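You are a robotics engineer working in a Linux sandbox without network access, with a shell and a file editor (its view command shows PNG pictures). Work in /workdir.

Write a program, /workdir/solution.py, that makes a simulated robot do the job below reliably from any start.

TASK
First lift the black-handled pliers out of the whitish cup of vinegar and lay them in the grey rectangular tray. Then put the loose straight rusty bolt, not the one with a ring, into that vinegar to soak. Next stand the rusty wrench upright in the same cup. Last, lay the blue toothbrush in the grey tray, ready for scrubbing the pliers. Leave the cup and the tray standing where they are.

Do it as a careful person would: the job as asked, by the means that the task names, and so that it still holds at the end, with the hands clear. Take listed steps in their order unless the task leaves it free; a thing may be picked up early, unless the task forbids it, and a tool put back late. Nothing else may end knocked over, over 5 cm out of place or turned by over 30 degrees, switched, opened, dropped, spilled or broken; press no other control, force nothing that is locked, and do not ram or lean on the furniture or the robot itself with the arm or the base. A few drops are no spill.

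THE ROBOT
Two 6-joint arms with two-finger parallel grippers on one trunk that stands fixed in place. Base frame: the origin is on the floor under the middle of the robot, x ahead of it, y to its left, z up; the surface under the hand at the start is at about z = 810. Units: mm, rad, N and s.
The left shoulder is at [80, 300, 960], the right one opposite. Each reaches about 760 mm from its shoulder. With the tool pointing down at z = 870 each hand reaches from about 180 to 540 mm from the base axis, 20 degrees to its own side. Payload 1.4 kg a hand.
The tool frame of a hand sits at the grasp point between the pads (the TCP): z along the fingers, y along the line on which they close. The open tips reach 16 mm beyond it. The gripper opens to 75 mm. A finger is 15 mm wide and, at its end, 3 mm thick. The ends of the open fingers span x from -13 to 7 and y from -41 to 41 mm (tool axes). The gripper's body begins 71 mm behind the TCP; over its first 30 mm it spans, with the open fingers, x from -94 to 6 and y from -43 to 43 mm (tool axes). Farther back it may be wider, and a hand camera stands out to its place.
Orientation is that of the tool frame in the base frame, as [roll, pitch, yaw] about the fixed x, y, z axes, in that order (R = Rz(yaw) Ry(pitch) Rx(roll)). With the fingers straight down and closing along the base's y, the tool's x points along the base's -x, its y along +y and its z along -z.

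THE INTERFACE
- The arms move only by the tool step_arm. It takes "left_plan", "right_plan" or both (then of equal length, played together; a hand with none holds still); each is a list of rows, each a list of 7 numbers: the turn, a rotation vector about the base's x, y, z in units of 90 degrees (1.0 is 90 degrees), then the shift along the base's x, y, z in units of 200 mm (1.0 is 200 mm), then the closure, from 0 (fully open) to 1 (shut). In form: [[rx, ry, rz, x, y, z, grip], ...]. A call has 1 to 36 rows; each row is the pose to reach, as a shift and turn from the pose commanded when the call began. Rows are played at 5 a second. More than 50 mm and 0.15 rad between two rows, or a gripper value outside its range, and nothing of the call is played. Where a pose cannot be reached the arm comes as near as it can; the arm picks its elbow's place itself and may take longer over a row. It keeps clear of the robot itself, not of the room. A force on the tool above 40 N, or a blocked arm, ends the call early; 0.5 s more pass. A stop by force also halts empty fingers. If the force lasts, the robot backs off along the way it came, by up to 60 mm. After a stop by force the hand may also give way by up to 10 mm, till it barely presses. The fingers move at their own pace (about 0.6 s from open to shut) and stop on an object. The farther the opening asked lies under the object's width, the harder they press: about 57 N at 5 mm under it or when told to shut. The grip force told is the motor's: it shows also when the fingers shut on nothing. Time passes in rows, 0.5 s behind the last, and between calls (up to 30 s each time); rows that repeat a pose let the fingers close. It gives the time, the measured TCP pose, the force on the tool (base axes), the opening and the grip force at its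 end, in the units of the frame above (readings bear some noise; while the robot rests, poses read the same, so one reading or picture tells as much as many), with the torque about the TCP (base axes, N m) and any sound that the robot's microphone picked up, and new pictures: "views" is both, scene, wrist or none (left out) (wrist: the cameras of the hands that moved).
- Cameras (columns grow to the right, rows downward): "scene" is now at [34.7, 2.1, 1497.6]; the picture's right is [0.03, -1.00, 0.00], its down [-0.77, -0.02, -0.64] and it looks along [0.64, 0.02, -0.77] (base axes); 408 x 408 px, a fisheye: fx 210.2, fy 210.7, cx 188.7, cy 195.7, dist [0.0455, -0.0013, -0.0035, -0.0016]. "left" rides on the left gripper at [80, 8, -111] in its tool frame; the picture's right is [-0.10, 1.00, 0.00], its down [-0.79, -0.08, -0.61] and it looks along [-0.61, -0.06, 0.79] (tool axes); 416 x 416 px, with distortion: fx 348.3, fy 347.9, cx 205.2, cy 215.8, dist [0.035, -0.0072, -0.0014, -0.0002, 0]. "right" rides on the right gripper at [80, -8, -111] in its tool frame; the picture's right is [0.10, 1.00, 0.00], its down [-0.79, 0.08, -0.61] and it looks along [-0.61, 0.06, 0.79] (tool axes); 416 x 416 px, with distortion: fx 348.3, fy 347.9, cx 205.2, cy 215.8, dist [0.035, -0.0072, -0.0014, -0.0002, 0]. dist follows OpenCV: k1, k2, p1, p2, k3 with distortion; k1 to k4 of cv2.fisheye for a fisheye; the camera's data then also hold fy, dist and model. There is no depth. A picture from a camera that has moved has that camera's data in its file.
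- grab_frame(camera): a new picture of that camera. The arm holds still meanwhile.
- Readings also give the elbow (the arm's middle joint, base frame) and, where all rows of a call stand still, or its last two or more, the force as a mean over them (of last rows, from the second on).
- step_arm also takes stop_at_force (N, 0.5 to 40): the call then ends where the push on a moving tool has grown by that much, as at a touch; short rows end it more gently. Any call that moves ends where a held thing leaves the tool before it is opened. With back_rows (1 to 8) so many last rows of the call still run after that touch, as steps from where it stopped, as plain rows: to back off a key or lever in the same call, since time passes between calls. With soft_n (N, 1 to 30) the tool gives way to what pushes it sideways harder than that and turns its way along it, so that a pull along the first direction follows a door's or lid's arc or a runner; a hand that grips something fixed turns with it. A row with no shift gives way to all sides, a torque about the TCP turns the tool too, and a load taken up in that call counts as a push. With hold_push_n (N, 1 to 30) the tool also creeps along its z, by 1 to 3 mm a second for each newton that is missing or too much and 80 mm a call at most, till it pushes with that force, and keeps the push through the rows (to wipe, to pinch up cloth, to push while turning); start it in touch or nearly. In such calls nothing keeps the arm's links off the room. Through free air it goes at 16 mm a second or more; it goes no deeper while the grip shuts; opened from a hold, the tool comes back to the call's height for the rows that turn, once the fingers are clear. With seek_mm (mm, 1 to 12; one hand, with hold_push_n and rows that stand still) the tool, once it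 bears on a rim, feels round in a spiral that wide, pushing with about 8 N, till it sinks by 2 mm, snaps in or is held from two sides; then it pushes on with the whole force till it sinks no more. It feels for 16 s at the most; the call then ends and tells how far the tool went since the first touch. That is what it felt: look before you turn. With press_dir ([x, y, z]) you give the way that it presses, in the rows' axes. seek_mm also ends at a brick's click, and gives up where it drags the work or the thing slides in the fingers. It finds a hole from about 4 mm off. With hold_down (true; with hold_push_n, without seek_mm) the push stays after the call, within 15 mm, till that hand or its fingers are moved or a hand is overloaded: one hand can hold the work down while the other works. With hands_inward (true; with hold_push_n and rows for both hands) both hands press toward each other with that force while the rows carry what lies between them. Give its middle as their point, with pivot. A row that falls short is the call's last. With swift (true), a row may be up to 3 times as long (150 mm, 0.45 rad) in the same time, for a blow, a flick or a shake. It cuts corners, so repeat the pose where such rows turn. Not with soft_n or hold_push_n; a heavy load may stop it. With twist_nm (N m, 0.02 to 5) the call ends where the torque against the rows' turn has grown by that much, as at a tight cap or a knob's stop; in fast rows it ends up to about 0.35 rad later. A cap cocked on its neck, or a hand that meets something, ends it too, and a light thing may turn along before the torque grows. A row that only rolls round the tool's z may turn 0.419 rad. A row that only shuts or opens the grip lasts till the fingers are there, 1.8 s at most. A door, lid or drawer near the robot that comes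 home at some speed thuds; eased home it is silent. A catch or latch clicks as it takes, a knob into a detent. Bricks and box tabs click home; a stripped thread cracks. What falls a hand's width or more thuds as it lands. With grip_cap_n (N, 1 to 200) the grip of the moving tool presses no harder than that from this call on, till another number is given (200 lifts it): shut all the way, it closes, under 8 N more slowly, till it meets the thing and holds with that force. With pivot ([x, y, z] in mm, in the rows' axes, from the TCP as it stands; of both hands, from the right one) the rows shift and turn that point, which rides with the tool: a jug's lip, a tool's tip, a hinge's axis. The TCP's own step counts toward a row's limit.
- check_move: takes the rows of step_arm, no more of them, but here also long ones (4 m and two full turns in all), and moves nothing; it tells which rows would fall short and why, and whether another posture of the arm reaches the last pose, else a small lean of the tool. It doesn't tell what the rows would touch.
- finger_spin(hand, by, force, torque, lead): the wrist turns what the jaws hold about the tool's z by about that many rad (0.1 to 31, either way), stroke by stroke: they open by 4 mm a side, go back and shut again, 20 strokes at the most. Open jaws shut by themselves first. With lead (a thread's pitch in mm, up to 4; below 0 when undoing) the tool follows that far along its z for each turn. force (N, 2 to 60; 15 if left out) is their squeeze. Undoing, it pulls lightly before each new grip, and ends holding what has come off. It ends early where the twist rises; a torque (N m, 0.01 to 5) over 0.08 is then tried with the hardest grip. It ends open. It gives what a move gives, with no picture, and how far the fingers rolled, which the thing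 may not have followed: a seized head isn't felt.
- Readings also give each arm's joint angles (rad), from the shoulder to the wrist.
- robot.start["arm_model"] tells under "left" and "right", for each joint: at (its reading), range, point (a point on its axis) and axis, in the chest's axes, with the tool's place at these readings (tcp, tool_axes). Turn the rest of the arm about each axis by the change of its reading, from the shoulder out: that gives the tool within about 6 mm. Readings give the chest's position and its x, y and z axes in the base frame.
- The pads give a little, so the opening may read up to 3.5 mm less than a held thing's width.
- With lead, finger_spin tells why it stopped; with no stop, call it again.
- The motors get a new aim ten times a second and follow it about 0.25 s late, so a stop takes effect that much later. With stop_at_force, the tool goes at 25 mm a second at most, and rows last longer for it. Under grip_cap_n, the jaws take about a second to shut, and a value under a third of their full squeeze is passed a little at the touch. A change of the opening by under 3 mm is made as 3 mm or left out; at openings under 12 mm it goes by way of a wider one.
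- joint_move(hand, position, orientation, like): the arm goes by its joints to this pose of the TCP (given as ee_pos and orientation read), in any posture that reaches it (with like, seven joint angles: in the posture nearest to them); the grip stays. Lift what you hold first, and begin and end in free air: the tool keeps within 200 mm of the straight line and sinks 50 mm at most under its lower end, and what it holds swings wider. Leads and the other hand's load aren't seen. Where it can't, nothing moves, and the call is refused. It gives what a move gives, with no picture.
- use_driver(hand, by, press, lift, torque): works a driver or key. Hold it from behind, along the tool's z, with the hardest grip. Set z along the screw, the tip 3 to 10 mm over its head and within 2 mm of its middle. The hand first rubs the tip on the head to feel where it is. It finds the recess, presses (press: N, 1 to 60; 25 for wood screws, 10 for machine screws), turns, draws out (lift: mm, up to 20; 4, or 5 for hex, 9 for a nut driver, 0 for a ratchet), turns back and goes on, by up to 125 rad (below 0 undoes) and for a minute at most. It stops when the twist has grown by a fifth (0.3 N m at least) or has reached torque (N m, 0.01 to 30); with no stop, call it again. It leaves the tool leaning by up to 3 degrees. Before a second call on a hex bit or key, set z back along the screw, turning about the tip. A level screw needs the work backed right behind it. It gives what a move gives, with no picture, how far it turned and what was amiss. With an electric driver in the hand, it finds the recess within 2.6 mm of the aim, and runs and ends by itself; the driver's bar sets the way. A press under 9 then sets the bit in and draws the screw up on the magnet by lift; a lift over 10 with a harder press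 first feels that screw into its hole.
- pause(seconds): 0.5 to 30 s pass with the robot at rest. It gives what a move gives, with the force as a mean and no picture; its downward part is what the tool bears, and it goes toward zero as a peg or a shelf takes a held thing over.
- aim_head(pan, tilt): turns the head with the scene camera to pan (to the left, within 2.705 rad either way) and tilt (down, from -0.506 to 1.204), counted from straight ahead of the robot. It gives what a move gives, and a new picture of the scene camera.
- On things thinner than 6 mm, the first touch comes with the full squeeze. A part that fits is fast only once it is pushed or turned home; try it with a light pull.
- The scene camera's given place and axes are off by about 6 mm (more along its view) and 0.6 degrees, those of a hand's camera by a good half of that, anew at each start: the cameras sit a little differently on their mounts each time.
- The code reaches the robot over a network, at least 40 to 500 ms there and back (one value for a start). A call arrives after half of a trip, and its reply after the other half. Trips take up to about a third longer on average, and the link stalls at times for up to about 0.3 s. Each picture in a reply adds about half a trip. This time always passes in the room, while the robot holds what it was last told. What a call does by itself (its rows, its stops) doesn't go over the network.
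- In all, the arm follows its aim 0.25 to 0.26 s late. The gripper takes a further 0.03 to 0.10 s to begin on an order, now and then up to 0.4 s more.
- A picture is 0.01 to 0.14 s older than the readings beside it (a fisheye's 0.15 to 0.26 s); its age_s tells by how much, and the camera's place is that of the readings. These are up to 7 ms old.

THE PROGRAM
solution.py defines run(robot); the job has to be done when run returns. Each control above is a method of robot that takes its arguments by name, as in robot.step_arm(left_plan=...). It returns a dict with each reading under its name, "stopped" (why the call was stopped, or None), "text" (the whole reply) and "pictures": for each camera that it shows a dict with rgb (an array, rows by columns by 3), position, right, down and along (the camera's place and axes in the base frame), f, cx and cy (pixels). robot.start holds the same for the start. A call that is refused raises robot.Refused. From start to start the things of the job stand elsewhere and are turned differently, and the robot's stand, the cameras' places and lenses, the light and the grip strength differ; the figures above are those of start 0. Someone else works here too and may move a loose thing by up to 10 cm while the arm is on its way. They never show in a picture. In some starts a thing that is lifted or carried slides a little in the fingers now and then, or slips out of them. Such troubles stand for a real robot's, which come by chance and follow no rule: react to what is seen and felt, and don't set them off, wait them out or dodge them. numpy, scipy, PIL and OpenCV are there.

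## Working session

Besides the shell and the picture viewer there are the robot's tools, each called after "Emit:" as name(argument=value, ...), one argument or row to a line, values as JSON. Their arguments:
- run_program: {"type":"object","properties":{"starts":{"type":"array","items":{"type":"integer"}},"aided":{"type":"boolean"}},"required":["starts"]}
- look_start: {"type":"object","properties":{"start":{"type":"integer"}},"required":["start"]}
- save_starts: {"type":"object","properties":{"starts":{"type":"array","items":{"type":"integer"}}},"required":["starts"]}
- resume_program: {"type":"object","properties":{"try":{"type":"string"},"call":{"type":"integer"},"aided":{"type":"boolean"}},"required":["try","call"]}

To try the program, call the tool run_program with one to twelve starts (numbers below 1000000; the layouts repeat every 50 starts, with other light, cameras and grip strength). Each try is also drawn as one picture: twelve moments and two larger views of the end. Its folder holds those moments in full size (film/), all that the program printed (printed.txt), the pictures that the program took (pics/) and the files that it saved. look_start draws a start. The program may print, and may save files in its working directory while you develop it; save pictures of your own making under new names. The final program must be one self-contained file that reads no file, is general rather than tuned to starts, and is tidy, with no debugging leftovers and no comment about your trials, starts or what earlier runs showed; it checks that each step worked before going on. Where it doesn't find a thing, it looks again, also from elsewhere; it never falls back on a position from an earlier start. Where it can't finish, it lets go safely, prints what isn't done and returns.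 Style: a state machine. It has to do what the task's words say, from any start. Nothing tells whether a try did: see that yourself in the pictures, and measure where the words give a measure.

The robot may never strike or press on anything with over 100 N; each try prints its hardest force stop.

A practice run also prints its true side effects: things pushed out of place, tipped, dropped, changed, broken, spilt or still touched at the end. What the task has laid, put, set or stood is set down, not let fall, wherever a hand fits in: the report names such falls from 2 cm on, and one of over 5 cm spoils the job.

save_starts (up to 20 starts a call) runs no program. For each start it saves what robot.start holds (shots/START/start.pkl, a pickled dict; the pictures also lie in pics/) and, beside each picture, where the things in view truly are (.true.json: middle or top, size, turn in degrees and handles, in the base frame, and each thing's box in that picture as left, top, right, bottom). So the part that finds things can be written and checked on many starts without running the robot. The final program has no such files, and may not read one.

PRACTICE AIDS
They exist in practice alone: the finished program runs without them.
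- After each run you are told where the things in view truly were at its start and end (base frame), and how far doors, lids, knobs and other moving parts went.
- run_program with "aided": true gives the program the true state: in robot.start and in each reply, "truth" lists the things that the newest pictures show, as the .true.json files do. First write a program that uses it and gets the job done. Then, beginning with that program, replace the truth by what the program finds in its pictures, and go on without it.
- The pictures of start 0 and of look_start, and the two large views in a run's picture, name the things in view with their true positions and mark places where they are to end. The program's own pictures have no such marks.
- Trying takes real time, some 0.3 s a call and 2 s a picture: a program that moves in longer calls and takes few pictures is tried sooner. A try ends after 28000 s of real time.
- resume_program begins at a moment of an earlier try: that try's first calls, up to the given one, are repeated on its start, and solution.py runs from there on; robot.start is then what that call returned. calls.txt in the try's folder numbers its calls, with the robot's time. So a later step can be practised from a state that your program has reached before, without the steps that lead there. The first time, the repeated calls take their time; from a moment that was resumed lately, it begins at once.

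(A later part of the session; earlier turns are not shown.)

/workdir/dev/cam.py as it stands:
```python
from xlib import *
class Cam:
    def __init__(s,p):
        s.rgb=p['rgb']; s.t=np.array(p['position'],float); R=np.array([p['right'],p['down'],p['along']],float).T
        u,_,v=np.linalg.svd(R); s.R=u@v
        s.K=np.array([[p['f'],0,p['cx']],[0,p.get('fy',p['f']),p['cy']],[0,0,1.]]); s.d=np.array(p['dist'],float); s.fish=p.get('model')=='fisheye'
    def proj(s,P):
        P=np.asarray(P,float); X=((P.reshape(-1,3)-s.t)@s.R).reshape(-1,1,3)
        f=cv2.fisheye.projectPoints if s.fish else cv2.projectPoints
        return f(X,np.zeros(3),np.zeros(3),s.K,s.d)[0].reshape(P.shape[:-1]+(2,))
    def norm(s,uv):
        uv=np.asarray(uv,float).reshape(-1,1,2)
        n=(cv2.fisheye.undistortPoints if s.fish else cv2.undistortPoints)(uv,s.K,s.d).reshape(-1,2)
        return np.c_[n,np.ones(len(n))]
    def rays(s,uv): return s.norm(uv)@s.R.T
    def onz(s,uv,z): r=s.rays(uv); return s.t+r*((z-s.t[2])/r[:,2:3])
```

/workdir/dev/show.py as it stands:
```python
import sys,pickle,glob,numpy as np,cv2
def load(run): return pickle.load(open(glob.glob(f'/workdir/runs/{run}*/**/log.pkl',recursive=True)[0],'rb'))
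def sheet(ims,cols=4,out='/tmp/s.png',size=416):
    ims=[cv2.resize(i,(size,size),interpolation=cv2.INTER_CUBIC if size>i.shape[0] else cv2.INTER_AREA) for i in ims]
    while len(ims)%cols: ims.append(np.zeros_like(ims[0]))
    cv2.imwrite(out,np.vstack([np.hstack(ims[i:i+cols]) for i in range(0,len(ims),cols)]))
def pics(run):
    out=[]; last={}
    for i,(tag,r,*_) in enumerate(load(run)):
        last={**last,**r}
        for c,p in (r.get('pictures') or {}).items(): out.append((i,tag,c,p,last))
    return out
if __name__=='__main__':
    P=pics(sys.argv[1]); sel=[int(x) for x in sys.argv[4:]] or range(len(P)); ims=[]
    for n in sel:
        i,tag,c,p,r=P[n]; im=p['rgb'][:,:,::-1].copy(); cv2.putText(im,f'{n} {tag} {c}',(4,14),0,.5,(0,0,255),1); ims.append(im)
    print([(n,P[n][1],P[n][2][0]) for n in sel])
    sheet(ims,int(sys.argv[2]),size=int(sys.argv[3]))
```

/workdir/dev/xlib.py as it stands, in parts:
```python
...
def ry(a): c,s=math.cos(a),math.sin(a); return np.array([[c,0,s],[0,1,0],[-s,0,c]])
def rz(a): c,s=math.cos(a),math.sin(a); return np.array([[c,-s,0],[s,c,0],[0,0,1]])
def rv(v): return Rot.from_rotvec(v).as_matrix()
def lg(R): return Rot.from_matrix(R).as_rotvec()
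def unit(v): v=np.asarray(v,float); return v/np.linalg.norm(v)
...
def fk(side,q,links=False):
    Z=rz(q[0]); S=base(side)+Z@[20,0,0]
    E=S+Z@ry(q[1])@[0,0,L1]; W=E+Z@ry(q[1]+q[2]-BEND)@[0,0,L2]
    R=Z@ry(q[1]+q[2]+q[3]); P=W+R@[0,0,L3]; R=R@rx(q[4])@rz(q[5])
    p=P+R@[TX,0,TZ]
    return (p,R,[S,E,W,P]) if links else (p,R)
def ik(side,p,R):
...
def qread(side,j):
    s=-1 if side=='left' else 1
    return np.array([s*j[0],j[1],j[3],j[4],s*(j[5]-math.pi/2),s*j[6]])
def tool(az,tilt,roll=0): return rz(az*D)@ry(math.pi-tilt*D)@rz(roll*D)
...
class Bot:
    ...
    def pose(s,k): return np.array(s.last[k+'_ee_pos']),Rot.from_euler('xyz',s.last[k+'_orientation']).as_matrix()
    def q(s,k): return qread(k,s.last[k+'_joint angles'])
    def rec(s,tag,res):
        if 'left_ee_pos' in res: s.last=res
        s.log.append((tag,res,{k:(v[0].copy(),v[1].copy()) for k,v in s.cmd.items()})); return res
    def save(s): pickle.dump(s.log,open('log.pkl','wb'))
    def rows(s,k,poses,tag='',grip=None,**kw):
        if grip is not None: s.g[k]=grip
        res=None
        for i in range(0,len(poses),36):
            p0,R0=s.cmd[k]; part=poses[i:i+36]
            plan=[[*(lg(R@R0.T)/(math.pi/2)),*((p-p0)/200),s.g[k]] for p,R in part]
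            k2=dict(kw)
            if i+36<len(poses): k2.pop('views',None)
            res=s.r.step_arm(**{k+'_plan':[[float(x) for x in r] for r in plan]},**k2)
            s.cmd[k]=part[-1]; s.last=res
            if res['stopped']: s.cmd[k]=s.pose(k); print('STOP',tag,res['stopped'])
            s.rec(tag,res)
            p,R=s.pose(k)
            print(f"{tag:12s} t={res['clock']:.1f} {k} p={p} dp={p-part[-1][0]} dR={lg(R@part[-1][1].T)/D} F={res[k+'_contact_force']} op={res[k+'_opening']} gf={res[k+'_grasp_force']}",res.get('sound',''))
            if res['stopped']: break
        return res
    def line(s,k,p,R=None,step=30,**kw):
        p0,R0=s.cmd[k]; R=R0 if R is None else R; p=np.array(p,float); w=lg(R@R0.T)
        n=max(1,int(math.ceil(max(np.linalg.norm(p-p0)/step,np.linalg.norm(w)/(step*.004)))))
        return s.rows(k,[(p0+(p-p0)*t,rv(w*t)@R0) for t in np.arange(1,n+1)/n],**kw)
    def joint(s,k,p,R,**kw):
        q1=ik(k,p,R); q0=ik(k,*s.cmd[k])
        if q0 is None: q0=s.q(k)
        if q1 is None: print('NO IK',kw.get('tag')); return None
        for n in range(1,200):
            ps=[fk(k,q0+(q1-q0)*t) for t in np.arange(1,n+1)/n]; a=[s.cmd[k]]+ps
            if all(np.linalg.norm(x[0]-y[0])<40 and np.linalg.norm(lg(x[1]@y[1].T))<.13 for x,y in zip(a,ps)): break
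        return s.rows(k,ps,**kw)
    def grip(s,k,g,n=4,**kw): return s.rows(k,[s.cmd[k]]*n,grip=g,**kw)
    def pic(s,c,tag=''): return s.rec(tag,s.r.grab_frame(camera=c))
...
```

```bash
cd /workdir/dev && cat > ba.py <<'E'
from cam import *; from show import *
from scipy.optimize import least_squares
from scipy.sparse import lil_matrix
import itertools
def ortho(C,z=810,res=1.0,box=(200,1000,-700,700)):
    xs=np.arange(box[0],box[1],res); ys=np.arange(box[2],box[3],res)
    X,Y=np.meshgrid(xs,ys); P=np.stack([X,Y,np.full_like(X,z)],-1)
    Q=(P-C.t)@C.R; ok=(Q[...,2]>20); n=Q[...,:2]/np.maximum(Q[...,2:],20); r2=(n**2).sum(-1,keepdims=True)
    uv=n*(1+C.d[0]*r2+C.d[1]*r2*r2)*[C.K[0,0],C.K[1,1]]+C.K[:2,2]
    ok&=(r2[...,0]<1)&(np.linalg.norm(P-C.t,axis=-1)<3.2*(C.t[2]-z)); uv[~ok]=-10
    return uv.astype(np.float32)
V=[]
for run in ('005_start0','005_start50','005_start100'):
    for i,tag,c,p,r in pics(run):
        if c=='scene': continue
        V.append(dict(run=run,tag=tag,c=c,C=Cam(p),r=r))
sift=cv2.SIFT_create(1500,contrastThreshold=0.012)
for v in V:
    C=v['C']; g=cv2.cvtColor(C.rgb,cv2.COLOR_RGB2GRAY); hsv=cv2.cvtColor(C.rgb,cv2.COLOR_RGB2HSV)
    dark=cv2.morphologyEx((g<95).astype(np.uint8),cv2.MORPH_OPEN,np.ones((5,5)))
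    m=255-255*cv2.dilate(dark,np.ones((13,13))); m[:4]=0
    uv=ortho(C); o=cv2.remap(g,uv,None,cv2.INTER_LINEAR); mo=cv2.erode(cv2.remap(m,uv,None,cv2.INTER_NEAREST),np.ones((9,9)))
    k,d=sift.detectAndCompute(o,mo); xy=np.array([q.pt for q in k]).reshape(-1,2)+[200,-700]
    v['xy']=xy; v['d']=d; v['n']=C.norm(C.proj(np.c_[xy,np.full(len(xy),810.)]))
M=[]; bf=cv2.BFMatcher()
for a,b in itertools.combinations(range(len(V)),2):
    A,B=V[a],V[b]
    mask=(np.linalg.norm(A['xy'][:,None]-B['xy'][None],axis=-1)<60).astype(np.uint8)
    if mask.sum()<100: continue
    m=[x[0] for x in bf.knnMatch(A['d'],B['d'],k=2,mask=mask) if len(x)==2 and x[0].distance<.7*x[1].distance]
    if len(m)<15: continue
    ia=np.array([x.queryIdx for x in m]); ib=np.array([x.trainIdx for x in m])
    H,inl=cv2.findHomography(A['xy'][ia],B['xy'][ib],cv2.RANSAC,1.2)
    if H is None or inl.sum()<15: continue
    s=np.where(inl.ravel())[0]; s=np.random.permutation(s)[:25]
    M.append((a,b,A['n'][ia[s]],B['n'][ib[s]]))
print(len(V),len(M))
pickle.dump((V,M),open('/tmp/ba.pkl','wb'))
E
time python3 ba.py
cat > ba2.py <<'E'
from cam import *
V,M=pickle.load(open('/tmp/ba.pkl','rb'))
ia=np.concatenate([np.full(len(m[2]),m[0]) for m in M]); ib=np.concatenate([np.full(len(m[2]),m[1]) for m in M])
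na=np.vstack([m[2] for m in M]); nb=np.vstack([m[3] for m in M])
T0=np.array([v['C'].t for v in V]); R0=np.array([v['C'].R for v in V]); N=len(V)
x=np.zeros((N,6))
def hit(x,i,n):
    R=Rot.from_rotvec(x[:,3:]*D).as_matrix()@R0; t=(T0+x[:,:3])[i]; r=np.einsum('nij,nj->ni',R[i],n); s=(810-t[:,2])/r[:,2]
    return t[:,:2]+r[:,:2]*s[:,None]
import scipy.sparse as sp
for it in range(15):
    ha,hb=hit(x,ia,na),hit(x,ib,nb); r=(ha-hb); e=np.linalg.norm(r,axis=1); w=1/np.sqrt(1+(e/(0.7 if it>5 else 10))**2)/0.7
    rows=[];cols=[];vals=[]
    for k in range(6):
        d=np.zeros(6); d[k]=1e-3
        for i,n,h,sg in((ia,na,ha,1),(ib,nb,hb,-1)):
            J=(hit(x+d,i,n)-h)/1e-3*sg*w[:,None]
            for c in range(2): rows.append(np.arange(len(i))*2+c); cols.append(i*6+k); vals.append(J[:,c])
    J=sp.csr_matrix((np.concatenate(vals),(np.concatenate(rows),np.concatenate(cols))),shape=(2*len(ia),6*N))
    # scale is fixed by a strong prior on the mean height
    pr=np.tile([1/6,1/6,1/4,1/3,1/3,1/3],N)**2
    H=(J.T@J).toarray()+np.diag(pr); g=J.T@(r*w[:,None]).ravel()+pr*x.ravel()
    u=np.tile([0,0,1.,0,0,0],N)/N; H+=1e7*np.outer(u,u); g+=1e7*u*(u@x.ravel())
    x-=np.linalg.solve(H,g).reshape(N,6)
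print('median',np.median(e))
cnt=np.bincount(np.r_[ia,ib],minlength=N)
for v,d,c in zip(V,x,cnt):
    r=v['r']; k=v['c']; p=np.array(r[k+'_ee_pos']); R=Rot.from_euler('xyz',r[k+'_orientation']).as_matrix()
    dR=rv(d[3:]*D); pt=v['C'].t+d[:3]+dR@(p-v['C'].t)
    v['dp']=pt-p; v['w']=d[3:]; v['q']=qread(k,r[k+'_joint angles']); v['cnt']=c; v['R']=R
    if v['run']!='005_start100': print(v['run'][9:],k[0],v['tag'].ljust(7),p.round().astype(int),'dTCP',(pt-p).round(1),'rot base',d[3:].round(1),'tool',(R.T@d[3:]).round(1),c)
pickle.dump(V,open('/tmp/ba2.pkl','wb'))
E
python3 ba2.py
```

```text
108 1531
median 0.37753790674935817
0 r start   [ 397 -301  884] dTCP [11.9 -1.4 -2.6] rot base [ 0.4  0.2 -4.8] tool [-0.4  0.2  4.8] 570
0 l start   [398 301 887] dTCP [-7.6  3.4 -0.2] rot base [ 1.6  1.4 -1.1] tool [-1.6  1.4  1.1] 586
0 r 0,0     [ 398 -299  960] dTCP [11.9 -1.1 -2.2] rot base [ 0.5  0.2 -4.8] tool [-0.5  0.1  4.8] 730
0 r 0,0     [ 403 -300  885] dTCP [11.8 -0.3 -2.3] rot base [ 0.5  0.2 -4.7] tool [-0.4  0.2  4.7] 454
0 r 0,0     [ 422 -152  942] dTCP [ 6.3 -0.1 -2.4] rot base [-0.   0.5 -4.9] tool [-0.1  0.4  4.9] 617
0 r 0,60    [ 419 -149  877] dTCP [10.  -6.2 -2.8] rot base [-0.6  0.5 -4.5] tool [0.7 0.  4.5] 559
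0 r 0,110   [ 419 -148  877] dTCP [  6.7 -13.3  -3. ] rot base [-0.7  0.9 -4.5] tool [ 0.9 -0.6  4.5] 520
0 r 0,-60   [ 419 -153  883] dTCP [-2.7 -1.6 -3.2] rot base [-0.   0.8 -5. ] tool [-0.8  0.1  5. ] 409
0 r 0,-110  [ 420 -151  876] dTCP [-7.7 -7.9 -4. ] rot base [-0.3  1.1 -4.9] tool [-1.  -0.6  4.9] 414
0 r 20,0    [478  -1 904] dTCP [ 2.   0.7 -3. ] rot base [ 1.   1.8 -4.3] tool [-0.2  0.9  4.6] 437
0 r 30,0    [498   4 978] dTCP [ 0.5  4.6 -2.2] rot base [ 1.6  2.2 -3.6] tool [-0.5  0.9  4.4] 782
0 r 45,0    [ 541  -27 1015] dTCP [ 1.6  5.  -1. ] rot base [ 2.8  2.9 -2.5] tool [-1.   1.2  4.5] 613
0 r 45,90   [ 540  -28 1014] dTCP [ 7.1 -6.6 -2. ] rot base [ 2.5  3.  -2.9] tool [1.4 0.6 4.7] 567
0 r 45,-90  [ 540  -31 1014] dTCP [ -5.8  -0.8 -11. ] rot base [ 2.8  3.3 -2.5] tool [-1.5 -1.1  4.7] 807
0 r 20,0    [ 519 -200  964] dTCP [ 8.2  3.5 -1.1] rot base [ 1.9  1.1 -4. ] tool [-0.6  0.7  4.5] 786
0 r 35,0    [ 602 -248  938] dTCP [10.3  4.2 -0.5] rot base [ 3.6  1.1 -3.3] tool [-1.   0.7  4.8] 276
0 r 35,90   [ 600 -248  924] dTCP [10.5 -7.9 -1.9] rot base [ 3.2  1.5 -3.6] tool [1.2 0.7 4.9] 421
0 r -15,0   [ 332 -199  897] dTCP [ 8.  -2.5 -4.3] rot base [-1.3 -0.4 -4.8] tool [0.1 0.  5. ] 249
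0 r 0,0     [ 397 -300  955] dTCP [12.  -0.6 -3.1] rot base [ 0.3  0.1 -4.7] tool [-0.3  0.1  4.7] 754
0 l 0,0     [398 299 963] dTCP [-7.6  2.7 -0. ] rot base [ 1.5  1.3 -1.3] tool [-1.5  1.3  1.3] 1092
0 l 0,0     [400 299 884] dTCP [-7.7  2.5 -0.1] rot base [ 1.6  1.4 -1.2] tool [-1.6  1.4  1.3] 590
0 l 0,0     [419 150 942] dTCP [-1.5  4.6  0.2] rot base [ 2.3  0.5 -1.2] tool [-2.   1.4  1.2] 1237
0 l 0,60    [419 151 876] dTCP [-1.6  2.1  0. ] rot base [ 2.3  0.7 -1. ] tool [0.4 2.4 1. ] 334
0 l 0,110   [421 152 877] dTCP [-4.8  0.3 -0.6] rot base [ 2.6  0.8 -0.9] tool [2.3 1.4 0.9] 546
0 l 0,-60   [419 148 882] dTCP [-6.5  5.6 -1.8] rot base [ 2.5  0.8 -1.4] tool [-2.5 -0.8  1.4] 900
0 l 0,-110  [420 149 876] dTCP [-9.9  4.8 -3.6] rot base [ 2.6  1.3 -1.4] tool [-1.4 -2.5  1.3] 641
0 l 20,0    [480   0 904] dTCP [ 2.5  6.6 -2.9] rot base [ 3.4  0.  -0.3] tool [-2.5  1.9  1.2] 526
0 l 30,0    [499   0 984] dTCP [ 1.2  4.1 -4.8] rot base [ 3.6  0.  -0.2] tool [-2.5  2.1  1.6] 781
0 l 45,0    [ 540   29 1014] dTCP [ 0.5  4.4 -4.6] rot base [3.7 0.5 0.5] tool [-2.5  2.3  1.7] 194
0 l 45,90   [ 542   31 1014] dTCP [-0.2  1.3 -4.9] rot base [3.6 0.5 0.5] tool [2.2 2.4 1.6] 948
0 l 45,-90  [ 539   29 1014] dTCP [ -2.    5.4 -11.3] rot base [3.7 0.8 0.7] tool [-2.5 -2.5  1.5] 708
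0 l 20,0    [520 198 964] dTCP [-5.  4. -2.] rot base [ 2.7  1.3 -0.5] tool [-2.   1.8  1.3] 1028
0 l 35,0    [601 250 937] dTCP [-5.3  5.  -2.7] rot base [2.6 1.6 0.1] tool [-2.   1.8  1.3] 713
0 l 35,90   [601 252 924] dTCP [-5.3  1.8 -4.4] rot base [2.5 1.8 0.2] tool [2.1 2.  1.2] 848
0 l -15,0   [333 203 898] dTCP [-1.5  4.1  0.3] rot base [ 1.5  0.6 -1.5] tool [-1.6  1.1  1.1] 433
0 l 0,0     [398 301 954] dTCP [-7.5  3.3 -0.6] rot base [ 1.6  1.3 -1.3] tool [-1.6  1.3  1.2] 1096
50 r start   [ 397 -303  884] dTCP [ 6.8 -2.8  1.8] rot base [ 0.9  0.3 -4.7] tool [-0.9  0.3  4.7] 661
50 l start   [398 300 886] dTCP [-12.6   2.4   3.3] rot base [ 1.7  2.  -1.5] tool [-1.7  2.   1.6] 322
50 r 0,0     [ 399 -299  962] dTCP [ 6.5 -2.2  2. ] rot base [ 1.   0.3 -4.6] tool [-1.   0.3  4.6] 847
50 r 0,0     [ 403 -299  884] dTCP [ 6.4 -2.2  1.9] rot base [ 1.1  0.4 -4.6] tool [-1.   0.4  4.6] 732
50 r 0,0     [ 420 -151  943] dTCP [ 2.1 -3.2  2.6] rot base [ 0.4  0.5 -4.7] tool [-0.5  0.3  4.7] 1132
50 r 0,60    [ 419 -148  877] dTCP [ 4.9 -4.   1.1] rot base [-0.1  0.5 -4.4] tool [0.3 0.4 4.4] 649
50 r 0,110   [ 420 -148  877] dTCP [ 4.5 -8.1  1.2] rot base [-0.3  0.5 -4.3] tool [ 0.5 -0.3  4.3] 708
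50 r 0,-60   [ 420 -151  882] dTCP [-2.  -5.9  1.3] rot base [ 0.2  1.  -4.8] tool [-1.  -0.   4.8] 584
50 r 0,-110  [ 420 -151  877] dTCP [ -3.4 -10.1   0.4] rot base [-0.4  1.2 -4.8] tool [-1.1 -0.5  4.8] 528
50 r 20,0    [481  -1 905] dTCP [-1.9 -4.1  0. ] rot base [ 1.2  2.  -4.1] tool [-0.6  0.9  4.6] 956
50 r 30,0    [499   1 986] dTCP [-4.2 -0.6 -0.3] rot base [ 1.8  2.5 -3.3] tool [-1.   1.   4.3] 1135
50 r 45,0    [ 539  -27 1016] dTCP [-2.7 -0.5 -0.9] rot base [ 3.1  3.1 -2.4] tool [-1.3  1.2  4.7] 835
50 r 45,90   [ 540  -28 1014] dTCP [ 1.  -3.8 -0.4] rot base [ 2.9  2.7 -2.7] tool [1.  0.9 4.6] 834
50 r 45,-90  [ 540  -32 1013] dTCP [-4.5 -5.2 -6. ] rot base [ 2.9  3.4 -2.6] tool [-1.6 -1.2  4.8] 1068
50 r 20,0    [ 520 -199  963] dTCP [1.9 1.  1.2] rot base [ 2.3  1.3 -3.8] tool [-1.1  0.8  4.4] 971
50 r 35,0    [ 600 -249  938] dTCP [3.6 2.9 0.5] rot base [ 3.9  1.3 -3. ] tool [-1.5  0.9  4.8] 282
50 r 35,90   [ 600 -249  924] dTCP [ 6.  -2.8  0.4] rot base [ 3.5  1.2 -3.4] tool [0.9 1.1 4.8] 470
50 r -15,0   [ 331 -200  898] dTCP [ 4.7 -4.7  1.1] rot base [-1.  -0.3 -4.8] tool [-0.3  0.   4.9] 542
50 r 0,0     [ 399 -299  956] dTCP [ 6.9 -1.8  0.8] rot base [ 0.9  0.3 -4.4] tool [-0.9  0.3  4.4] 881
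50 l 0,0     [400 299 962] dTCP [-12.7   2.8   3.3] rot base [ 1.7  1.9 -1.5] tool [-1.7  1.9  1.5] 822
50 l 0,0     [403 299 886] dTCP [-13.    3.2   3.3] rot base [ 1.8  2.  -1.4] tool [-1.8  2.   1.4] 334
50 l 0,0     [418 150 943] dTCP [-7.   5.2  3.6] rot base [ 2.8  1.  -1.5] tool [-2.2  2.   1.5] 836
50 l 0,60    [419 154 876] dTCP [-2.8  7.4  3.9] rot base [ 3.2  0.5 -1.2] tool [0.  3.3 1.2] 280
50 l 0,110   [420 152 877] dTCP [-1.5  5.1  2.3] rot base [ 3.   0.5 -1.3] tool [2.4 2.  1.2] 440
50 l 0,-60   [420 149 882] dTCP [-10.4   2.4   1.3] rot base [ 2.5  1.4 -1.7] tool [-2.9 -0.4  1.7] 552
50 l 0,-110  [418 149 876] dTCP [-9.5  0.5 -0.1] rot base [ 2.2  1.3 -1.5] tool [-1.5 -2.2  1.5] 507
50 l 20,0    [480   1 904] dTCP [-2.4  9.9 -1. ] rot base [ 4.1  0.5 -0.5] tool [-2.7  2.7  1.5] 339
50 l 30,0    [499  -2 980] dTCP [-4.6  7.  -4. ] rot base [ 4.2  0.4 -0.3] tool [-2.7  2.7  1.9] 551
50 l 45,0    [ 539   28 1014] dTCP [-5.3  5.5 -6.7] rot base [4.4 0.7 0.5] tool [-2.9  2.8  2. ] 90
50 l 45,90   [ 541   30 1014] dTCP [-0.4  7.6 -3.8] rot base [4.2 0.1 0.9] tool [2.1 3.2 1.9] 561
50 l 45,-90  [ 539   29 1013] dTCP [-6.   1.5 -8.7] rot base [3.8 0.9 0.2] tool [-2.7 -2.2  1.8] 703
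50 l 20,0    [520 198 963] dTCP [-10.8   4.9   0.2] rot base [ 3.1  1.7 -0.7] tool [-2.2  2.3  1.6] 904
50 l 35,0    [600 249 936] dTCP [-12.2   4.9  -3.2] rot base [3.1 2.2 0. ] tool [-2.4  2.5  1.6] 587
50 l 35,90   [600 251 923] dTCP [-7.6  7.7 -1.4] rot base [3.2 1.7 0.3] tool [1.9 2.7 1.5] 697
50 l -15,0   [331 201 897] dTCP [-5.   5.   4.4] rot base [ 2.1  1.1 -1.7] tool [-2.   1.7  1.3] 301
50 l 0,0     [397 299 955] dTCP [-12.3   3.2   3.3] rot base [ 1.8  1.9 -1.5] tool [-1.8  1.9  1.5] 830
real	1m38.764s
user	1m39.813s
sys	0m4.106s
```

```bash
cd /workdir/dev && cat > ba3.py <<'E'
from cam import *
from scipy.optimize import least_squares
V=pickle.load(open('/tmp/ba2.pkl','rb'))
def grav(side,q):
    # unit-ish gravity torques of point masses about each joint
    p,R,(S,E,W,P)=fk(side,q,True); Z=rz(q[0]); ay=Z@[0,1,0]; ax=Z@ry(q[1]+q[2]+q[3])@[1,0,0]
    H=P+R@[5,0,65]; g=np.array([0,0,-9.81e-3])
    ms=[((S+E)/2,1.2),((E+W)/2,1.0),((W+P)/2,.7),(H,.9)]
    t=lambda o,a,k:sum(np.cross(c-o,m*g)@a for c,m in ms[k:])
    return np.array([0,t(S,ay,0),t(E,ay,1),t(W,ay,2),t(P,ax,3),0])
G=sorted({(v['run'],v['c']) for v in V})
for v in V:
    k=v['c']; v['p']=np.array(v['r'][k+'_ee_pos']); v['g']=grav(k,v['q']); v['gi']=G.index((v['run'],k))
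    v['ct']=(v['C'].t-v['p'])@v['R']; v['cR']=v['R'].T@v['C'].R
    v['q']=ik(k,v['p'],v['R'])
    dR=rv(v['w']*D); v['Rt']=dR@v['C'].R; v['tt']=v['p']+v['dp']-dR@(v['p']-v['C'].t)
V=[v for v in V if v['cnt']>200 and v['q'] is not None]
def res(x,useg):
    out=[]; ga=x[:4]; kk=x[4:8]; X=x[8:].reshape(-1,12)
    for v in V:
        a=X[v['gi']]; q=v['q']+a[:6]*D+useg*v['g']*np.r_[0,kk,0]*D
        p,R=fk(v['c'],q); t=p+R@(v['ct']+a[6:9]); Rc=R@rv(a[9:]*D)@v['cR']
        Z=rz(ga[2]*D); o=np.array([500,0,810]); tt=Z@(v['tt']-o)*(1+ga[3]/100)+o+[ga[0],ga[1],0]
        out.append(np.r_[(t-tt)/1,lg(Rc@(Z@v['Rt']).T)/D/.2])
    pri=np.r_[(X/[1,1,1,2,3,5,2,2,2,.3,.3,.3]).ravel()*.5]
    return np.r_[np.concatenate(out),pri,kk*.01]
for useg in (0,1):
    s=least_squares(res,np.zeros(8+12*len(G)),args=(useg,)); r=s.fun[:6*len(V)].reshape(-1,6)*[1,1,1,.2,.2,.2]
    print('rms',r.std(0),'max',abs(r).max(0),'gauge',s.x[:4],'k',s.x[4:8])
    for g,a in zip(G,s.x[8:].reshape(-1,12)): print(g,a)
print(np.array([v['g'] for v in V]).mean(0),np.array([v['g'] for v in V]).std(0))
print(np.array([v['ct'] for v in V]).std(0))
for v,e in list(zip(V,r))[:36]: print(v['c'][0],v['tag'].ljust(7),e,v['g'])
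E
python3 ba3.py
```

```text
rms [0.73 0.72 0.76 0.28 0.27 0.17] max [2.06 1.73 1.96 0.66 0.63 0.4 ] gauge [-3.33  3.84 -1.03 -0.63] k [ 0. -0. -0.  0.]
('005_start0', 'left') [-0.2   0.05  0.65  1.21 -1.92  2.06 -2.3   1.24  0.82  0.08 -0.34 -0.05]
('005_start0', 'right') [ 0.03  0.08  0.7   0.2  -0.23  5.75 -6.04  1.82  1.83 -0.07 -0.44 -0.05]
('005_start100', 'left') [-0.21  0.17  0.67  1.13 -2.1   2.18 -2.14  0.28  5.79  0.46  0.09 -0.  ]
('005_start100', 'right') [ 0.02 -0.06  0.85  0.1  -0.39  5.31  1.13 -2.36 -3.63 -0.14 -0.39  0.14]
('005_start50', 'left') [-0.21  0.05  0.68  1.24 -2.09  2.25  1.65  0.17 -3.39 -0.    0.2   0.01]
('005_start50', 'right') [ 0.04 -0.09  0.8   0.19 -0.39  5.55 -1.59 -0.66 -1.9  -0.32 -0.28  0.06]
rms [0.62 0.72 0.62 0.24 0.09 0.17] max [1.67 1.81 1.67 0.5  0.31 0.41] gauge [-3.92  3.85 -1.02 -0.77] k [ 0.03  0.05  0.57 -2.7 ]
('005_start0', 'left') [-0.26 -0.43  0.36  1.34 -1.9   2.   -2.52  1.23  2.67  0.05 -0.38 -0.05]
('005_start0', 'right') [ 0.08 -0.4   0.4   0.32 -0.19  5.78 -6.26  1.85  3.74 -0.11 -0.5  -0.05]
('005_start100', 'left') [-0.27 -0.32  0.37  1.26 -2.08  2.12 -2.38  0.27  7.71  0.42  0.05 -0.  ]
('005_start100', 'right') [ 0.06 -0.53  0.56  0.2  -0.36  5.34  0.92 -2.32 -1.79 -0.19 -0.44  0.14]
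('005_start50', 'left') [-0.26 -0.42  0.4   1.35 -2.08  2.19  1.43  0.15 -1.6  -0.04  0.16  0.01]
('005_start50', 'right') [ 0.08 -0.56  0.51  0.29 -0.35  5.58 -1.8  -0.63 -0.04 -0.37 -0.33  0.06]
[0.   9.78 5.38 0.29 0.   0.  ] [0.   1.09 0.5  0.45 0.03 0.  ]
[0.22 7.75 0.26]
r start   [-0.7   0.61  0.01 -0.2   0.12  0.21] [ 0.    8.67  4.94 -0.04  0.    0.  ]
l start   [-0.49 -0.36 -0.19  0.26  0.02 -0.07] [ 0.    8.65  4.97 -0.03  0.    0.  ]
r 0,0     [-0.08  0.43  0.18 -0.25  0.18  0.15] [ 0.    8.57  5.16 -0.03  0.    0.  ]
r 0,0     [-0.68 -0.36 -0.2  -0.17  0.1   0.1 ] [ 0.    8.75  4.98 -0.02  0.    0.  ]
r 0,0     [ 0.06  0.79 -0.28  0.13 -0.03  0.27] [ 0.   10.22  5.15 -0.04  0.    0.  ]
r 0,60    [ 0.34 -0.19 -0.17  0.28 -0.09 -0.1 ] [ 0.    9.78  5.   -0.05  0.04  0.  ]
r 0,110   [ 0.62 -0.03 -0.16  0.12 -0.14 -0.09] [ 0.    8.71  4.93 -0.01  0.04  0.  ]
r 0,-60   [-0.03  0.94 -0.16  0.19 -0.02  0.34] [ 0.    9.59  5.05 -0.01 -0.03  0.  ]
r 0,-110  [ 0.5   0.83  0.53  0.18 -0.04  0.27] [ 0.    8.72  4.93 -0.01 -0.04  0.  ]
r 20,0    [-0.5   1.49  0.4   0.39  0.05  0.06] [ 0.   11.95  5.66  0.47 -0.    0.  ]
r 30,0    [ 0.99 -1.33  0.6   0.39  0.13 -0.21] [ 0.   11.7   5.67  0.67 -0.    0.  ]
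r 45,0    [ 0.25 -0.87 -0.38  0.24 -0.01 -0.34] [ 0.   10.78  6.12  0.99 -0.    0.  ]
r 45,90   [ 0.9  -0.5   0.13  0.25  0.12 -0.24] [0.   9.8  6.21 1.02 0.06 0.  ]
r 45,-90  [-0.01 -0.15  0.48  0.06  0.11 -0.13] [ 0.    9.76  6.21  1.02 -0.06  0.  ]
r 20,0    [ 0.07 -0.79 -0.49  0.07  0.02 -0.17] [ 0.   10.57  5.62  0.47 -0.    0.  ]
r 35,0    [-0.66 -0.35 -0.83 -0.14  0.18 -0.12] [ 0.   11.24  6.02  0.83  0.    0.  ]
r 35,90   [-0.18 -0.09 -0.91 -0.19  0.1  -0.13] [ 0.   10.41  5.88  0.82  0.06  0.  ]
r -15,0   [-1.23  1.1   0.41  0.1   0.04  0.32] [ 0.    8.73  4.57 -0.42  0.    0.  ]
r 0,0     [-0.09 -0.3   0.91 -0.11  0.2   0.07] [ 0.    8.66  5.13 -0.07 -0.    0.  ]
l 0,0     [ 0.04 -0.02  0.1   0.34  0.09  0.07] [ 0.    8.55  5.16 -0.03 -0.    0.  ]
l 0,0     [-0.56  0.33 -0.55  0.28 -0.05  0.05] [ 0.    8.67  4.97 -0.02 -0.    0.  ]
l 0,0     [-0.02 -0.37 -0.47 -0.11  0.13 -0.03] [ 0.   10.16  5.16 -0.03 -0.    0.  ]
l 0,60    [ 0.17 -0.69 -0.28 -0.18  0.   -0.22] [ 0.    9.75  5.   -0.05  0.04  0.  ]
l 0,110   [ 0.67 -0.31 -0.5  -0.26  0.16 -0.28] [ 0.    8.72  4.94 -0.01  0.04  0.  ]
l 0,-60   [ 0.51  0.09 -0.29 -0.11  0.01  0.22] [ 0.    9.65  5.04 -0.02 -0.04  0.  ]
l 0,-110  [ 0.16 -0.18  0.38 -0.07 -0.12  0.13] [ 0.    8.72  4.93 -0.01 -0.05  0.  ]
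l 20,0    [-0.07 -1.37 -0.25 -0.37  0.09 -0.18] [ 0.   12.01  5.65  0.47  0.    0.  ]
l 30,0    [ 1.13  0.71  1.23 -0.46  0.12  0.07] [ 0.   11.67  5.65  0.68  0.    0.  ]
l 45,90   [-0.21  0.32  0.34 -0.    0.2  -0.02] [0.   9.81 6.21 1.02 0.06 0.  ]
l 45,-90  [ 0.3   0.1   0.57 -0.18  0.1   0.1 ] [ 0.    9.76  6.21  1.02 -0.06  0.  ]
l 20,0    [ 0.65  1.18 -0.31  0.04 -0.07  0.08] [ 0.   10.6   5.62  0.47 -0.    0.  ]
l 35,0    [-0.62  0.86 -1.4   0.19  0.14  0.12] [ 0.   11.28  6.01  0.82 -0.    0.  ]
l 35,90   [-0.55 -0.2   1.05  0.39  0.13 -0.1 ] [ 0.   10.41  5.88  0.82  0.06  0.  ]
l -15,0   [-1.25 -1.07  0.29  0.01  0.06 -0.12] [ 0.    8.73  4.56 -0.43  0.    0.  ]
l 0,0     [-0.04 -0.29  0.72  0.2   0.08  0.01] [ 0.    8.71  5.12 -0.07  0.    0.  ]
r start   [-0.89  0.8  -0.28 -0.29  0.06  0.14] [ 0.    8.68  4.94 -0.04 -0.    0.  ]
```

```bash
cd /workdir && cat >> dev/xlib.py <<'E'
OFF={'left':np.array([-0.2,0.05,0.65,1.21,-1.92,2.06])*D,'right':np.array([0.03,0.08,0.7,0.2,-0.23,5.75])*D}
_f=None
def print(*a):
    global _f
    if _f is None: _f=open('dbg.txt','w')
    _f.write(' '.join(str(x) for x in a)+'\n'); _f.flush()
class Cal(Bot):
    def true(s,k): return fk(k,s.q(k)+OFF[k])
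    def toread(s,k,p,R):
        q=ik(k,p,R)
        if q is None: raise Exception(f'no ik {k} {p}')
        return fk(k,q-OFF[k])
    def go(s,k,p,R,tag='',n=0,straight=True,step=30,views='none',**kw):
        pr,Rr=s.toread(k,p,R)
        if straight:
            pm,Rm=s.pose(k); pc,Rc=s.cmd[k]
            s.line(k,pr+(pc-pm)*(n>0),Rr,tag=tag,step=step,**kw)
        else: s.joint(k,pr,Rr,tag=tag,**kw)
        for i in range(n):
            pm,Rm=s.pose(k); pc,Rc=s.cmd[k]
            if np.linalg.norm(pm-pr)<1: break
            s.line(k,pc+pr-pm,Rr@Rm.T@Rc,tag=tag+'+')
        print('   true',s.true(k)[0],'err',s.true(k)[0]-p)
    def see(s,name,cam='scene',k=None):
        r=s.pic(cam,name)
        for x in r['truth']:
            if x['name'] in name.split(','): print('   TRUTH',{a:x[a] for a in x if a in('name','centre','yaw','tilt','foot_top_z','now','handles')})
    def width(s,k,w,**kw): return s.grip(k,1-w/75,**kw)
E
cat > solution.py <<'E'
import sys; sys.path.insert(0,'/workdir/dev')
from xlib import *
def frame(y,z):
    z=unit(z); y=unit(y-z*(y@z)); return np.array([np.cross(y,z),y,z]).T
def run(robot):
    b=Cal(robot)
    try:
        b.rec('head',robot.aim_head(pan=0.0,tilt=0.9))
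        b.joint('left',[250,520,1000],tool(50,10),tag='parkL')
        k='right'
        # pliers by both handles
        top=np.array([667+27.,60+10,960]); R=tool(24,62)
        top=np.array([698.,74,958])
        top=np.array([695.,73,958])
        for tilt in (65,70,75,80):
            R=tool(24,tilt)
            if ik(k,top+[0,0,150],tool(24,85)) is not None and ik(k,top,R) is not None: break
        print('tilt',tilt)
        b.go(k,[450,-200,1000],tool(15,40),straight=False)
        b.go(k,top-R[:,2]*70+[0,0,10],R,'pre',straight=False)
        b.see('long-nose pliers,pliers handle','right')
        b.go(k,top-R[:,2]*30,R,'pre2',n=2); b.see('long-nose pliers,pliers handle','right')
        b.go(k,[480,-60,1000],tool(24,50),'back')
        b.go(k,[400,-220,950],tool(20,10),'back',straight=False)
        # bolt by its head
        c=np.array([487,-144,822.]); u=np.array([math.cos(37*D),math.sin(37*D),0])
        head=c-u*40
        R=tool(37,10); p=head+[0,0,7]
        b.width(k,45)
        b.go(k,p+[0,0,40],R,'over',n=1); b.go(k,p,R,'down',n=3,step=10); b.pic('right','at')
        b.grip(k,1.0,n=8,grip_cap_n=20,tag='shut'); b.pic('right','shut')
        b.go(k,p+[0,0,110],tool(37,25),'up',step=15); b.see('coach bolt'); b.pic('right','up')
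        for f in (10,5,3,2):
            b.grip(k,1.0,n=8,grip_cap_n=f,tag=f'cap{f}'); b.see('coach bolt')
        b.pic('right','hang')
        b.grip(k,1.0,n=8,grip_cap_n=30,tag=f'cap30'); b.see('coach bolt')
    finally:
        b.save()
E
```

```text
(no output)
```

Emit:
run_program(
  starts=[0],
  aided=true,
)

```text
start 0: the program ran to its end; ended at 41 s after 35 calls; force stops 0; side effects: coach bolt is still touched; picture: runs/006_start0/film.png
truly, at the start (base frame, mm): long-nose pliers middle [678.0, 54.0, 889.0], turned -155.0 degrees; soaking tray middle [692.0, -139.0, 832.0], turned 69.0 degrees; coach bolt middle [487.0, -144.0, 822.0], turned 37.0 degrees; fish print cup middle [667.0, 60.0, 877.0], turned -90.0 degrees; old wrench middle [457.0, 0.0, 814.0], turned 79.0 degrees; blue toothbrush middle [647.0, -404.0, 818.0], turned 46.0 degrees; eye bolt middle [707.0, 350.0, 814.0], turned -60.0 degrees; green toothbrush middle [590.0, -600.0, 818.0], turned -70.0 degrees
truly, at the end (base frame, mm): long-nose pliers middle [671.0, 52.0, 886.0], turned -158.0 degrees; soaking tray middle [692.0, -139.0, 832.0], turned 69.0 degrees; coach bolt middle [489.0, -147.0, 934.0], turned 37.0 degrees; fish print cup middle [666.0, 60.0, 877.0], turned -91.0 degrees; old wrench middle [457.0, 0.0, 814.0], turned 79.0 degrees; blue toothbrush middle [647.0, -404.0, 818.0], turned 46.0 degrees
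truly, parts that move: pliers handle turns from 0 (shut) to 42 (open) degrees: -0 at the start, -0 to -0 on the way, 0 at the end
```

```bash
cd /workdir; cut -c1-190 runs/006_start0/dbg.txt; python3 dev/show.py 006 3 416 4 5 6 7 9 14
```

```text
parkL        t=3.4 left p=[250.9 521.7 999. ] dp=[ 0.9  1.7 -1. ] dR=[ 0.3   0.23 -0.45] F=[3.3, 2.8, 3.1] op=75.0 gf=0.1 
tilt 80
             t=5.4 right p=[ 455.6 -206.4 1002.7] dp=[ 0.82 -2.16 -3.  ] dR=[ 0.14  0.52 -0.49] F=[4.6, 0.7, 2.5] op=75.0 gf=0.0 
   true [ 450.83 -202.46  997.04] err [ 0.83 -2.46 -2.96]
pre          t=7.8 right p=[634.6  38.7 987.3] dp=[-1.61 -2.59 -0.47] dR=[-0.4   0.26 -0.03] F=[-7.4, -4.9, 1.0] op=75.0 gf=0.1 
   true [630.33  42.3  979.85] err [-1.7  -2.66 -0.3 ]
   TRUTH {'name': 'long-nose pliers', 'centre': [678.0, 54.0, 889.0], 'yaw': -155.0, 'tilt': 70, 'foot_top_z': [811.0, 967.0]}
   TRUTH {'name': 'pliers handle', 'centre': [669.0, 78.0, 893.0], 'handles': [[679.0, 97.0, 942.0]], 'now': -0.0}
pre2         t=9.1 right p=[672.   61.  977.9] dp=[-1.63  1.27  6.47] dR=[ 0.23 -0.67 -0.05] F=[-11.7, -7.6, 0.4] op=75.0 gf=0.0 
pre2+        t=9.9 right p=[672.7  58.8 977.1] dp=[-0.95  2.93 12.6 ] dR=[ 0.36 -1.07 -0.05] F=[-3.7, -1.3, 1.8] op=75.0 gf=0.0 
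pre2+        t=10.7 right p=[672.   56.9 969. ] dp=[-0.97  2.69 10.64] dR=[ 0.27 -1.07 -0.19] F=[0.0, 0.4, 2.5] op=75.0 gf=0.1 
   true [668.11  60.76 961.4 ] err [ 0.1  -0.22 -1.81]
   TRUTH {'name': 'long-nose pliers', 'centre': [678.0, 54.0, 889.0], 'yaw': -155.0, 'tilt': 70, 'foot_top_z': [811.0, 967.0]}
   TRUTH {'name': 'pliers handle', 'centre': [669.0, 78.0, 893.0], 'handles': [[679.0, 97.0, 942.0]], 'now': -0.0}
back         t=13.1 right p=[ 485.3  -61.2 1005.6] dp=[ 0.21  1.93 -0.78] dR=[-0.01 -0.44  0.28] F=[4.9, 3.5, 0.7] op=75.0 gf=0.1 
   true [480.76 -58.34 998.92] err [ 0.76  1.66 -1.08]
back         t=14.9 right p=[ 405.4 -223.8  954.2] dp=[-0.43  0.16  0.58] dR=[ 0.07 -0.44  0.  ] F=[-6.6, -0.3, -1.9] op=75.0 gf=0.0 
   true [ 399.79 -220.03  950.34] err [-0.21 -0.03  0.34]
             t=16.5 right p=[ 403.9 -224.4  954.5] dp=[-1.93 -0.44  0.88] dR=[-0.15 -0.11 -0.06] F=[-4.0, -0.3, -1.8] op=45.0 gf=0.0 
over         t=17.9 right p=[ 463.1 -172.3  874.6] dp=[-1.43 -1.96  2.82] dR=[-0.23  0.31 -0.55] F=[-8.0, -3.9, -0.6] op=45.0 gf=0.1 
over+        t=18.7 right p=[ 466.5 -170.5  872.2] dp=[ 2.47 -1.68  2.36] dR=[-0.12 -0.32 -0.78] F=[1.6, -0.4, 1.0] op=45.0 gf=0.0 
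   true [ 459.31 -168.03  868.68] err [ 4.25  0.04 -0.32]
down         t=20.1 right p=[ 464.4 -170.4  837.3] dp=[ 3.84 -1.45  7.12] dR=[ 0.18 -0.71 -0.23] F=[1.2, 0.1, 2.3] op=45.0 gf=0.1 
down+        t=20.9 right p=[ 460.7 -170.2  829.1] dp=[ 1.52 -1.02  3.69] dR=[-0.05 -0.32 -0.31] F=[-2.9, -0.4, -0.1] op=45.0 gf=0.1 
down+        t=21.7 right p=[ 461.  -170.7  829.5] dp=[-0.51 -1.09  0.65] dR=[ 0.01  0.1  -0.12] F=[-1.2, -0.5, -0.8] op=45.0 gf=0.1 
down+        t=22.5 right p=[ 461.8 -171.8  830.1] dp=[-1.73 -2.26 -1.78] dR=[-0.1   0.36 -0.09] F=[0.5, -0.5, -1.5] op=45.0 gf=0.0 
   true [ 453.39 -168.7   826.47] err [-1.67 -0.63 -2.53]
shut         t=26.5 right p=[ 463.7 -169.4  832.5] dp=[0.17 0.14 0.62] dR=[0.09 0.07 0.13] F=[-0.6, -0.4, -0.6] op=22.8 gf=16.6 
up           t=28.9 right p=[ 460.  -169.9  936.6] dp=[-2.08  1.22 -7.06] dR=[-0.54  1.04  0.05] F=[2.4, 0.7, -0.4] op=22.8 gf=16.4 
   true [ 452.91 -167.07  931.99] err [-2.14  1.   -7.01]
   TRUTH {'name': 'coach bolt', 'centre': [489.0, -146.0, 934.0], 'yaw': 37.0, 'tilt': 38, 'foot_top_z': [908.0, 959.0]}
cap10        t=31.4 right p=[ 459.9 -170.   936.7] dp=[-2.18  1.12 -6.96] dR=[-0.54  1.04  0.05] F=[1.9, 0.2, -1.7] op=23.1 gf=12.5 
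   TRUTH {'name': 'coach bolt', 'centre': [489.0, -147.0, 934.0], 'yaw': 37.0, 'tilt': 38, 'foot_top_z': [908.0, 959.0]}
cap5         t=33.8 right p=[ 459.9 -170.   936.9] dp=[-2.18  1.12 -6.76] dR=[-0.54  1.04  0.05] F=[0.7, 0.8, -1.7] op=23.1 gf=6.4 
   TRUTH {'name': 'coach bolt', 'centre': [489.0, -147.0, 934.0], 'yaw': 37.0, 'tilt': 38, 'foot_top_z': [909.0, 959.0]}
cap3         t=36.1 right p=[ 460.  -170.1  937. ] dp=[-2.08  1.02 -6.66] dR=[-0.54  1.04  0.05] F=[1.5, 1.2, -2.4] op=23.1 gf=7.0 
   TRUTH {'name': 'coach bolt', 'centre': [489.0, -147.0, 934.0], 'yaw': 37.0, 'tilt': 38, 'foot_top_z': [909.0, 959.0]}
cap2         t=38.5 right p=[ 460.  -170.1  937.1] dp=[-2.08  1.02 -6.56] dR=[-0.47  0.95  0.05] F=[1.6, 1.4, -1.0] op=23.4 gf=6.0 
   TRUTH {'name': 'coach bolt', 'centre': [489.0, -147.0, 934.0], 'yaw': 37.0, 'tilt': 38, 'foot_top_z': [909.0, 959.0]}
cap30        t=41.0 right p=[ 460.2 -170.2  937.3] dp=[-1.88  0.92 -6.36] dR=[-0.47  0.95  0.05] F=[1.7, 1.6, -2.2] op=22.8 gf=25.7 
   TRUTH {'name': 'coach bolt', 'centre': [489.0, -147.0, 934.0], 'yaw': 37.0, 'tilt': 38, 'foot_top_z': [909.0, 959.0]}
[(4, 'long-nose pliers,pliers handle', 'r'), (5, 'long-nose pliers,pliers handle', 'r'), (6, 'at', 'r'), (7, 'shut', 'r'), (9, 'up', 'r'), (14, 'hang', 'r')]
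```

View /tmp/s.png

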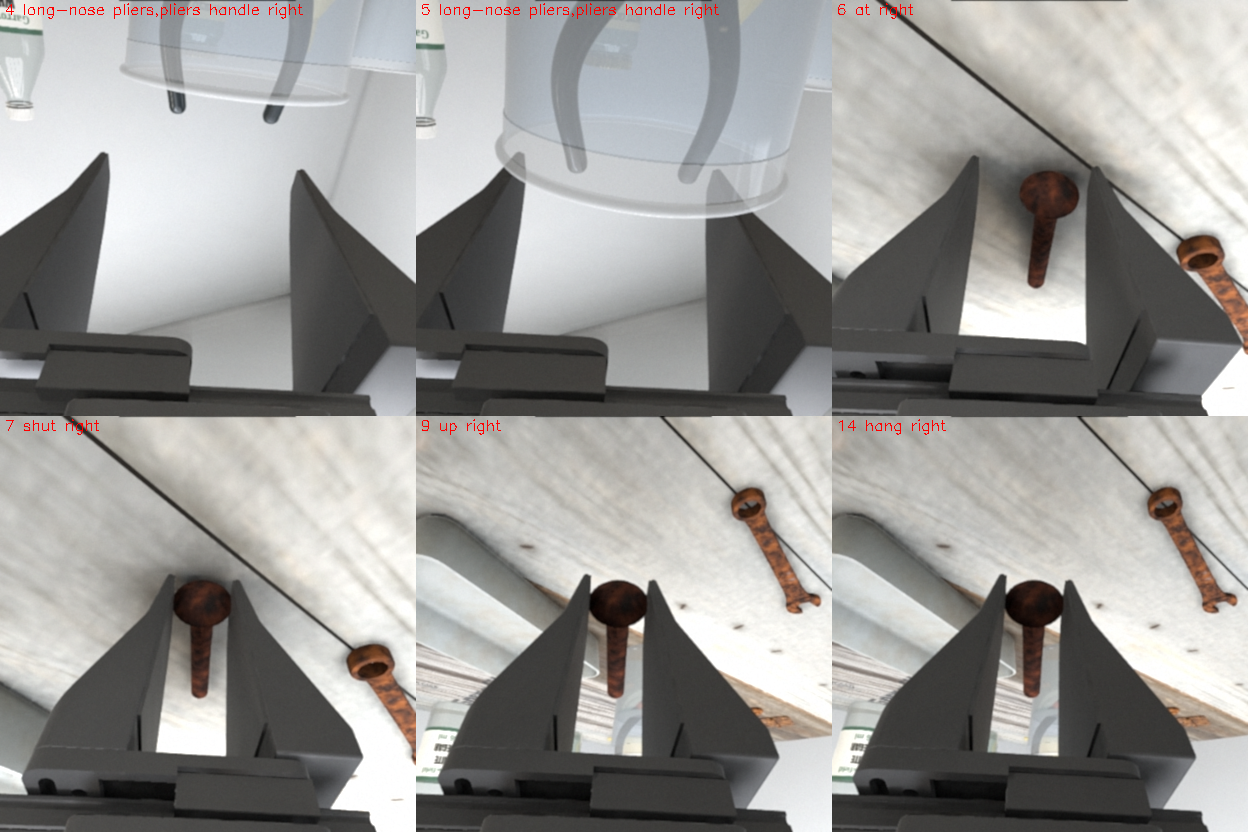

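```bash
cd /workdir && cat > dev/tri.py <<'E'
from cam import *; from show import *
import xlib
P=pics('006')
for n in (4,5,6,7):
    i,tag,c,p,r=P[n]; C=Cam(p); pos=np.array(r[c+'_ee_pos']); R=Rot.from_euler('xyz',r[c+'_orientation']).as_matrix()
    pt,Rt=fk(c,ik(c,pos,R)+OFF[c]); C.t=pt+Rt@((C.t-pos)@R+[-6.04,1.82,1.83]); C.R=Rt@rv(np.array([-.07,-.44,-.05])*D)@R.T@C.R
    P[n]=C
    if n==4: sys.stdout.write(str(((C.proj([pt+Rt@[6.5,39,16],pt+Rt@[6.5,-39,16]]))))+'\n')
def tri(L):
    A=np.zeros((3,3)); b=np.zeros(3)
    for C,uv in L:
        d=unit(C.rays([uv])[0]); M=np.eye(3)-np.outer(d,d); A+=M; b+=M@C.t
    return np.linalg.solve(A,b)
sys.stdout.write(str([tri([(P[4],(177,108)),(P[5],(576-416,165))]),tri([(P[4],(271,117)),(P[5],(688-416,176))])]))
E
cd dev; python3 tri.py
```

```text
[[297.14 163.62]
 [103.49 147.02]]
[array([702.15,  57.77, 963.54]), array([683.11, 106.12, 964.5 ])]
```

```bash
cd /workdir && cat > solution.py <<'E'
import sys; sys.path.insert(0,'/workdir/dev')
from xlib import *
def run(robot):
    b=Cal(robot); PL='long-nose pliers,pliers handle'
    try:
        b.rec('head',robot.aim_head(pan=0.0,tilt=0.9))
        b.joint('left',[250,520,1000],tool(50,10),tag='parkL')
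        k='right'
        top=np.array([692.,82,959]); R=tool(24,80); g=top-R[:,2]*8
        b.go(k,[450,-200,1000],tool(15,40),straight=False)
        b.go(k,g-R[:,2]*60+[0,0,25],R,'pre',straight=False)
        b.go(k,g+[0,0,25],R,'pre2',n=1)
        b.go(k,g,R,'at',n=2,step=10); b.see(PL,'right')
        b.grip(k,1.0,n=8,grip_cap_n=200,tag='shut'); b.see(PL,'right')
        u=np.array([.31,.14,.94])
        b.go(k,g+[-3,-1,50],R,'up',step=10); b.see(PL)
        b.go(k,g+[-10,-4,160],tool(24,90),'up',step=15); b.see(PL)
        b.go(k,[560,-150,1080],tool(17,70),'over',straight=False); b.see(PL)
        b.go(k,[520,-200,960],tool(12,10),'flat',straight=False); b.see(PL); b.pic('right','flat')
        for f in (40,30,20,10):
            b.grip(k,1.0,n=8,grip_cap_n=f,tag=f'cap{f}'); b.see(PL)
        b.pic('right','weak')
    finally:
        b.save()
E
sed -i "s/s.rec(tag,res)\$/s.rec(tag,res)/" dev/xlib.py
```

```text
(no output)
```

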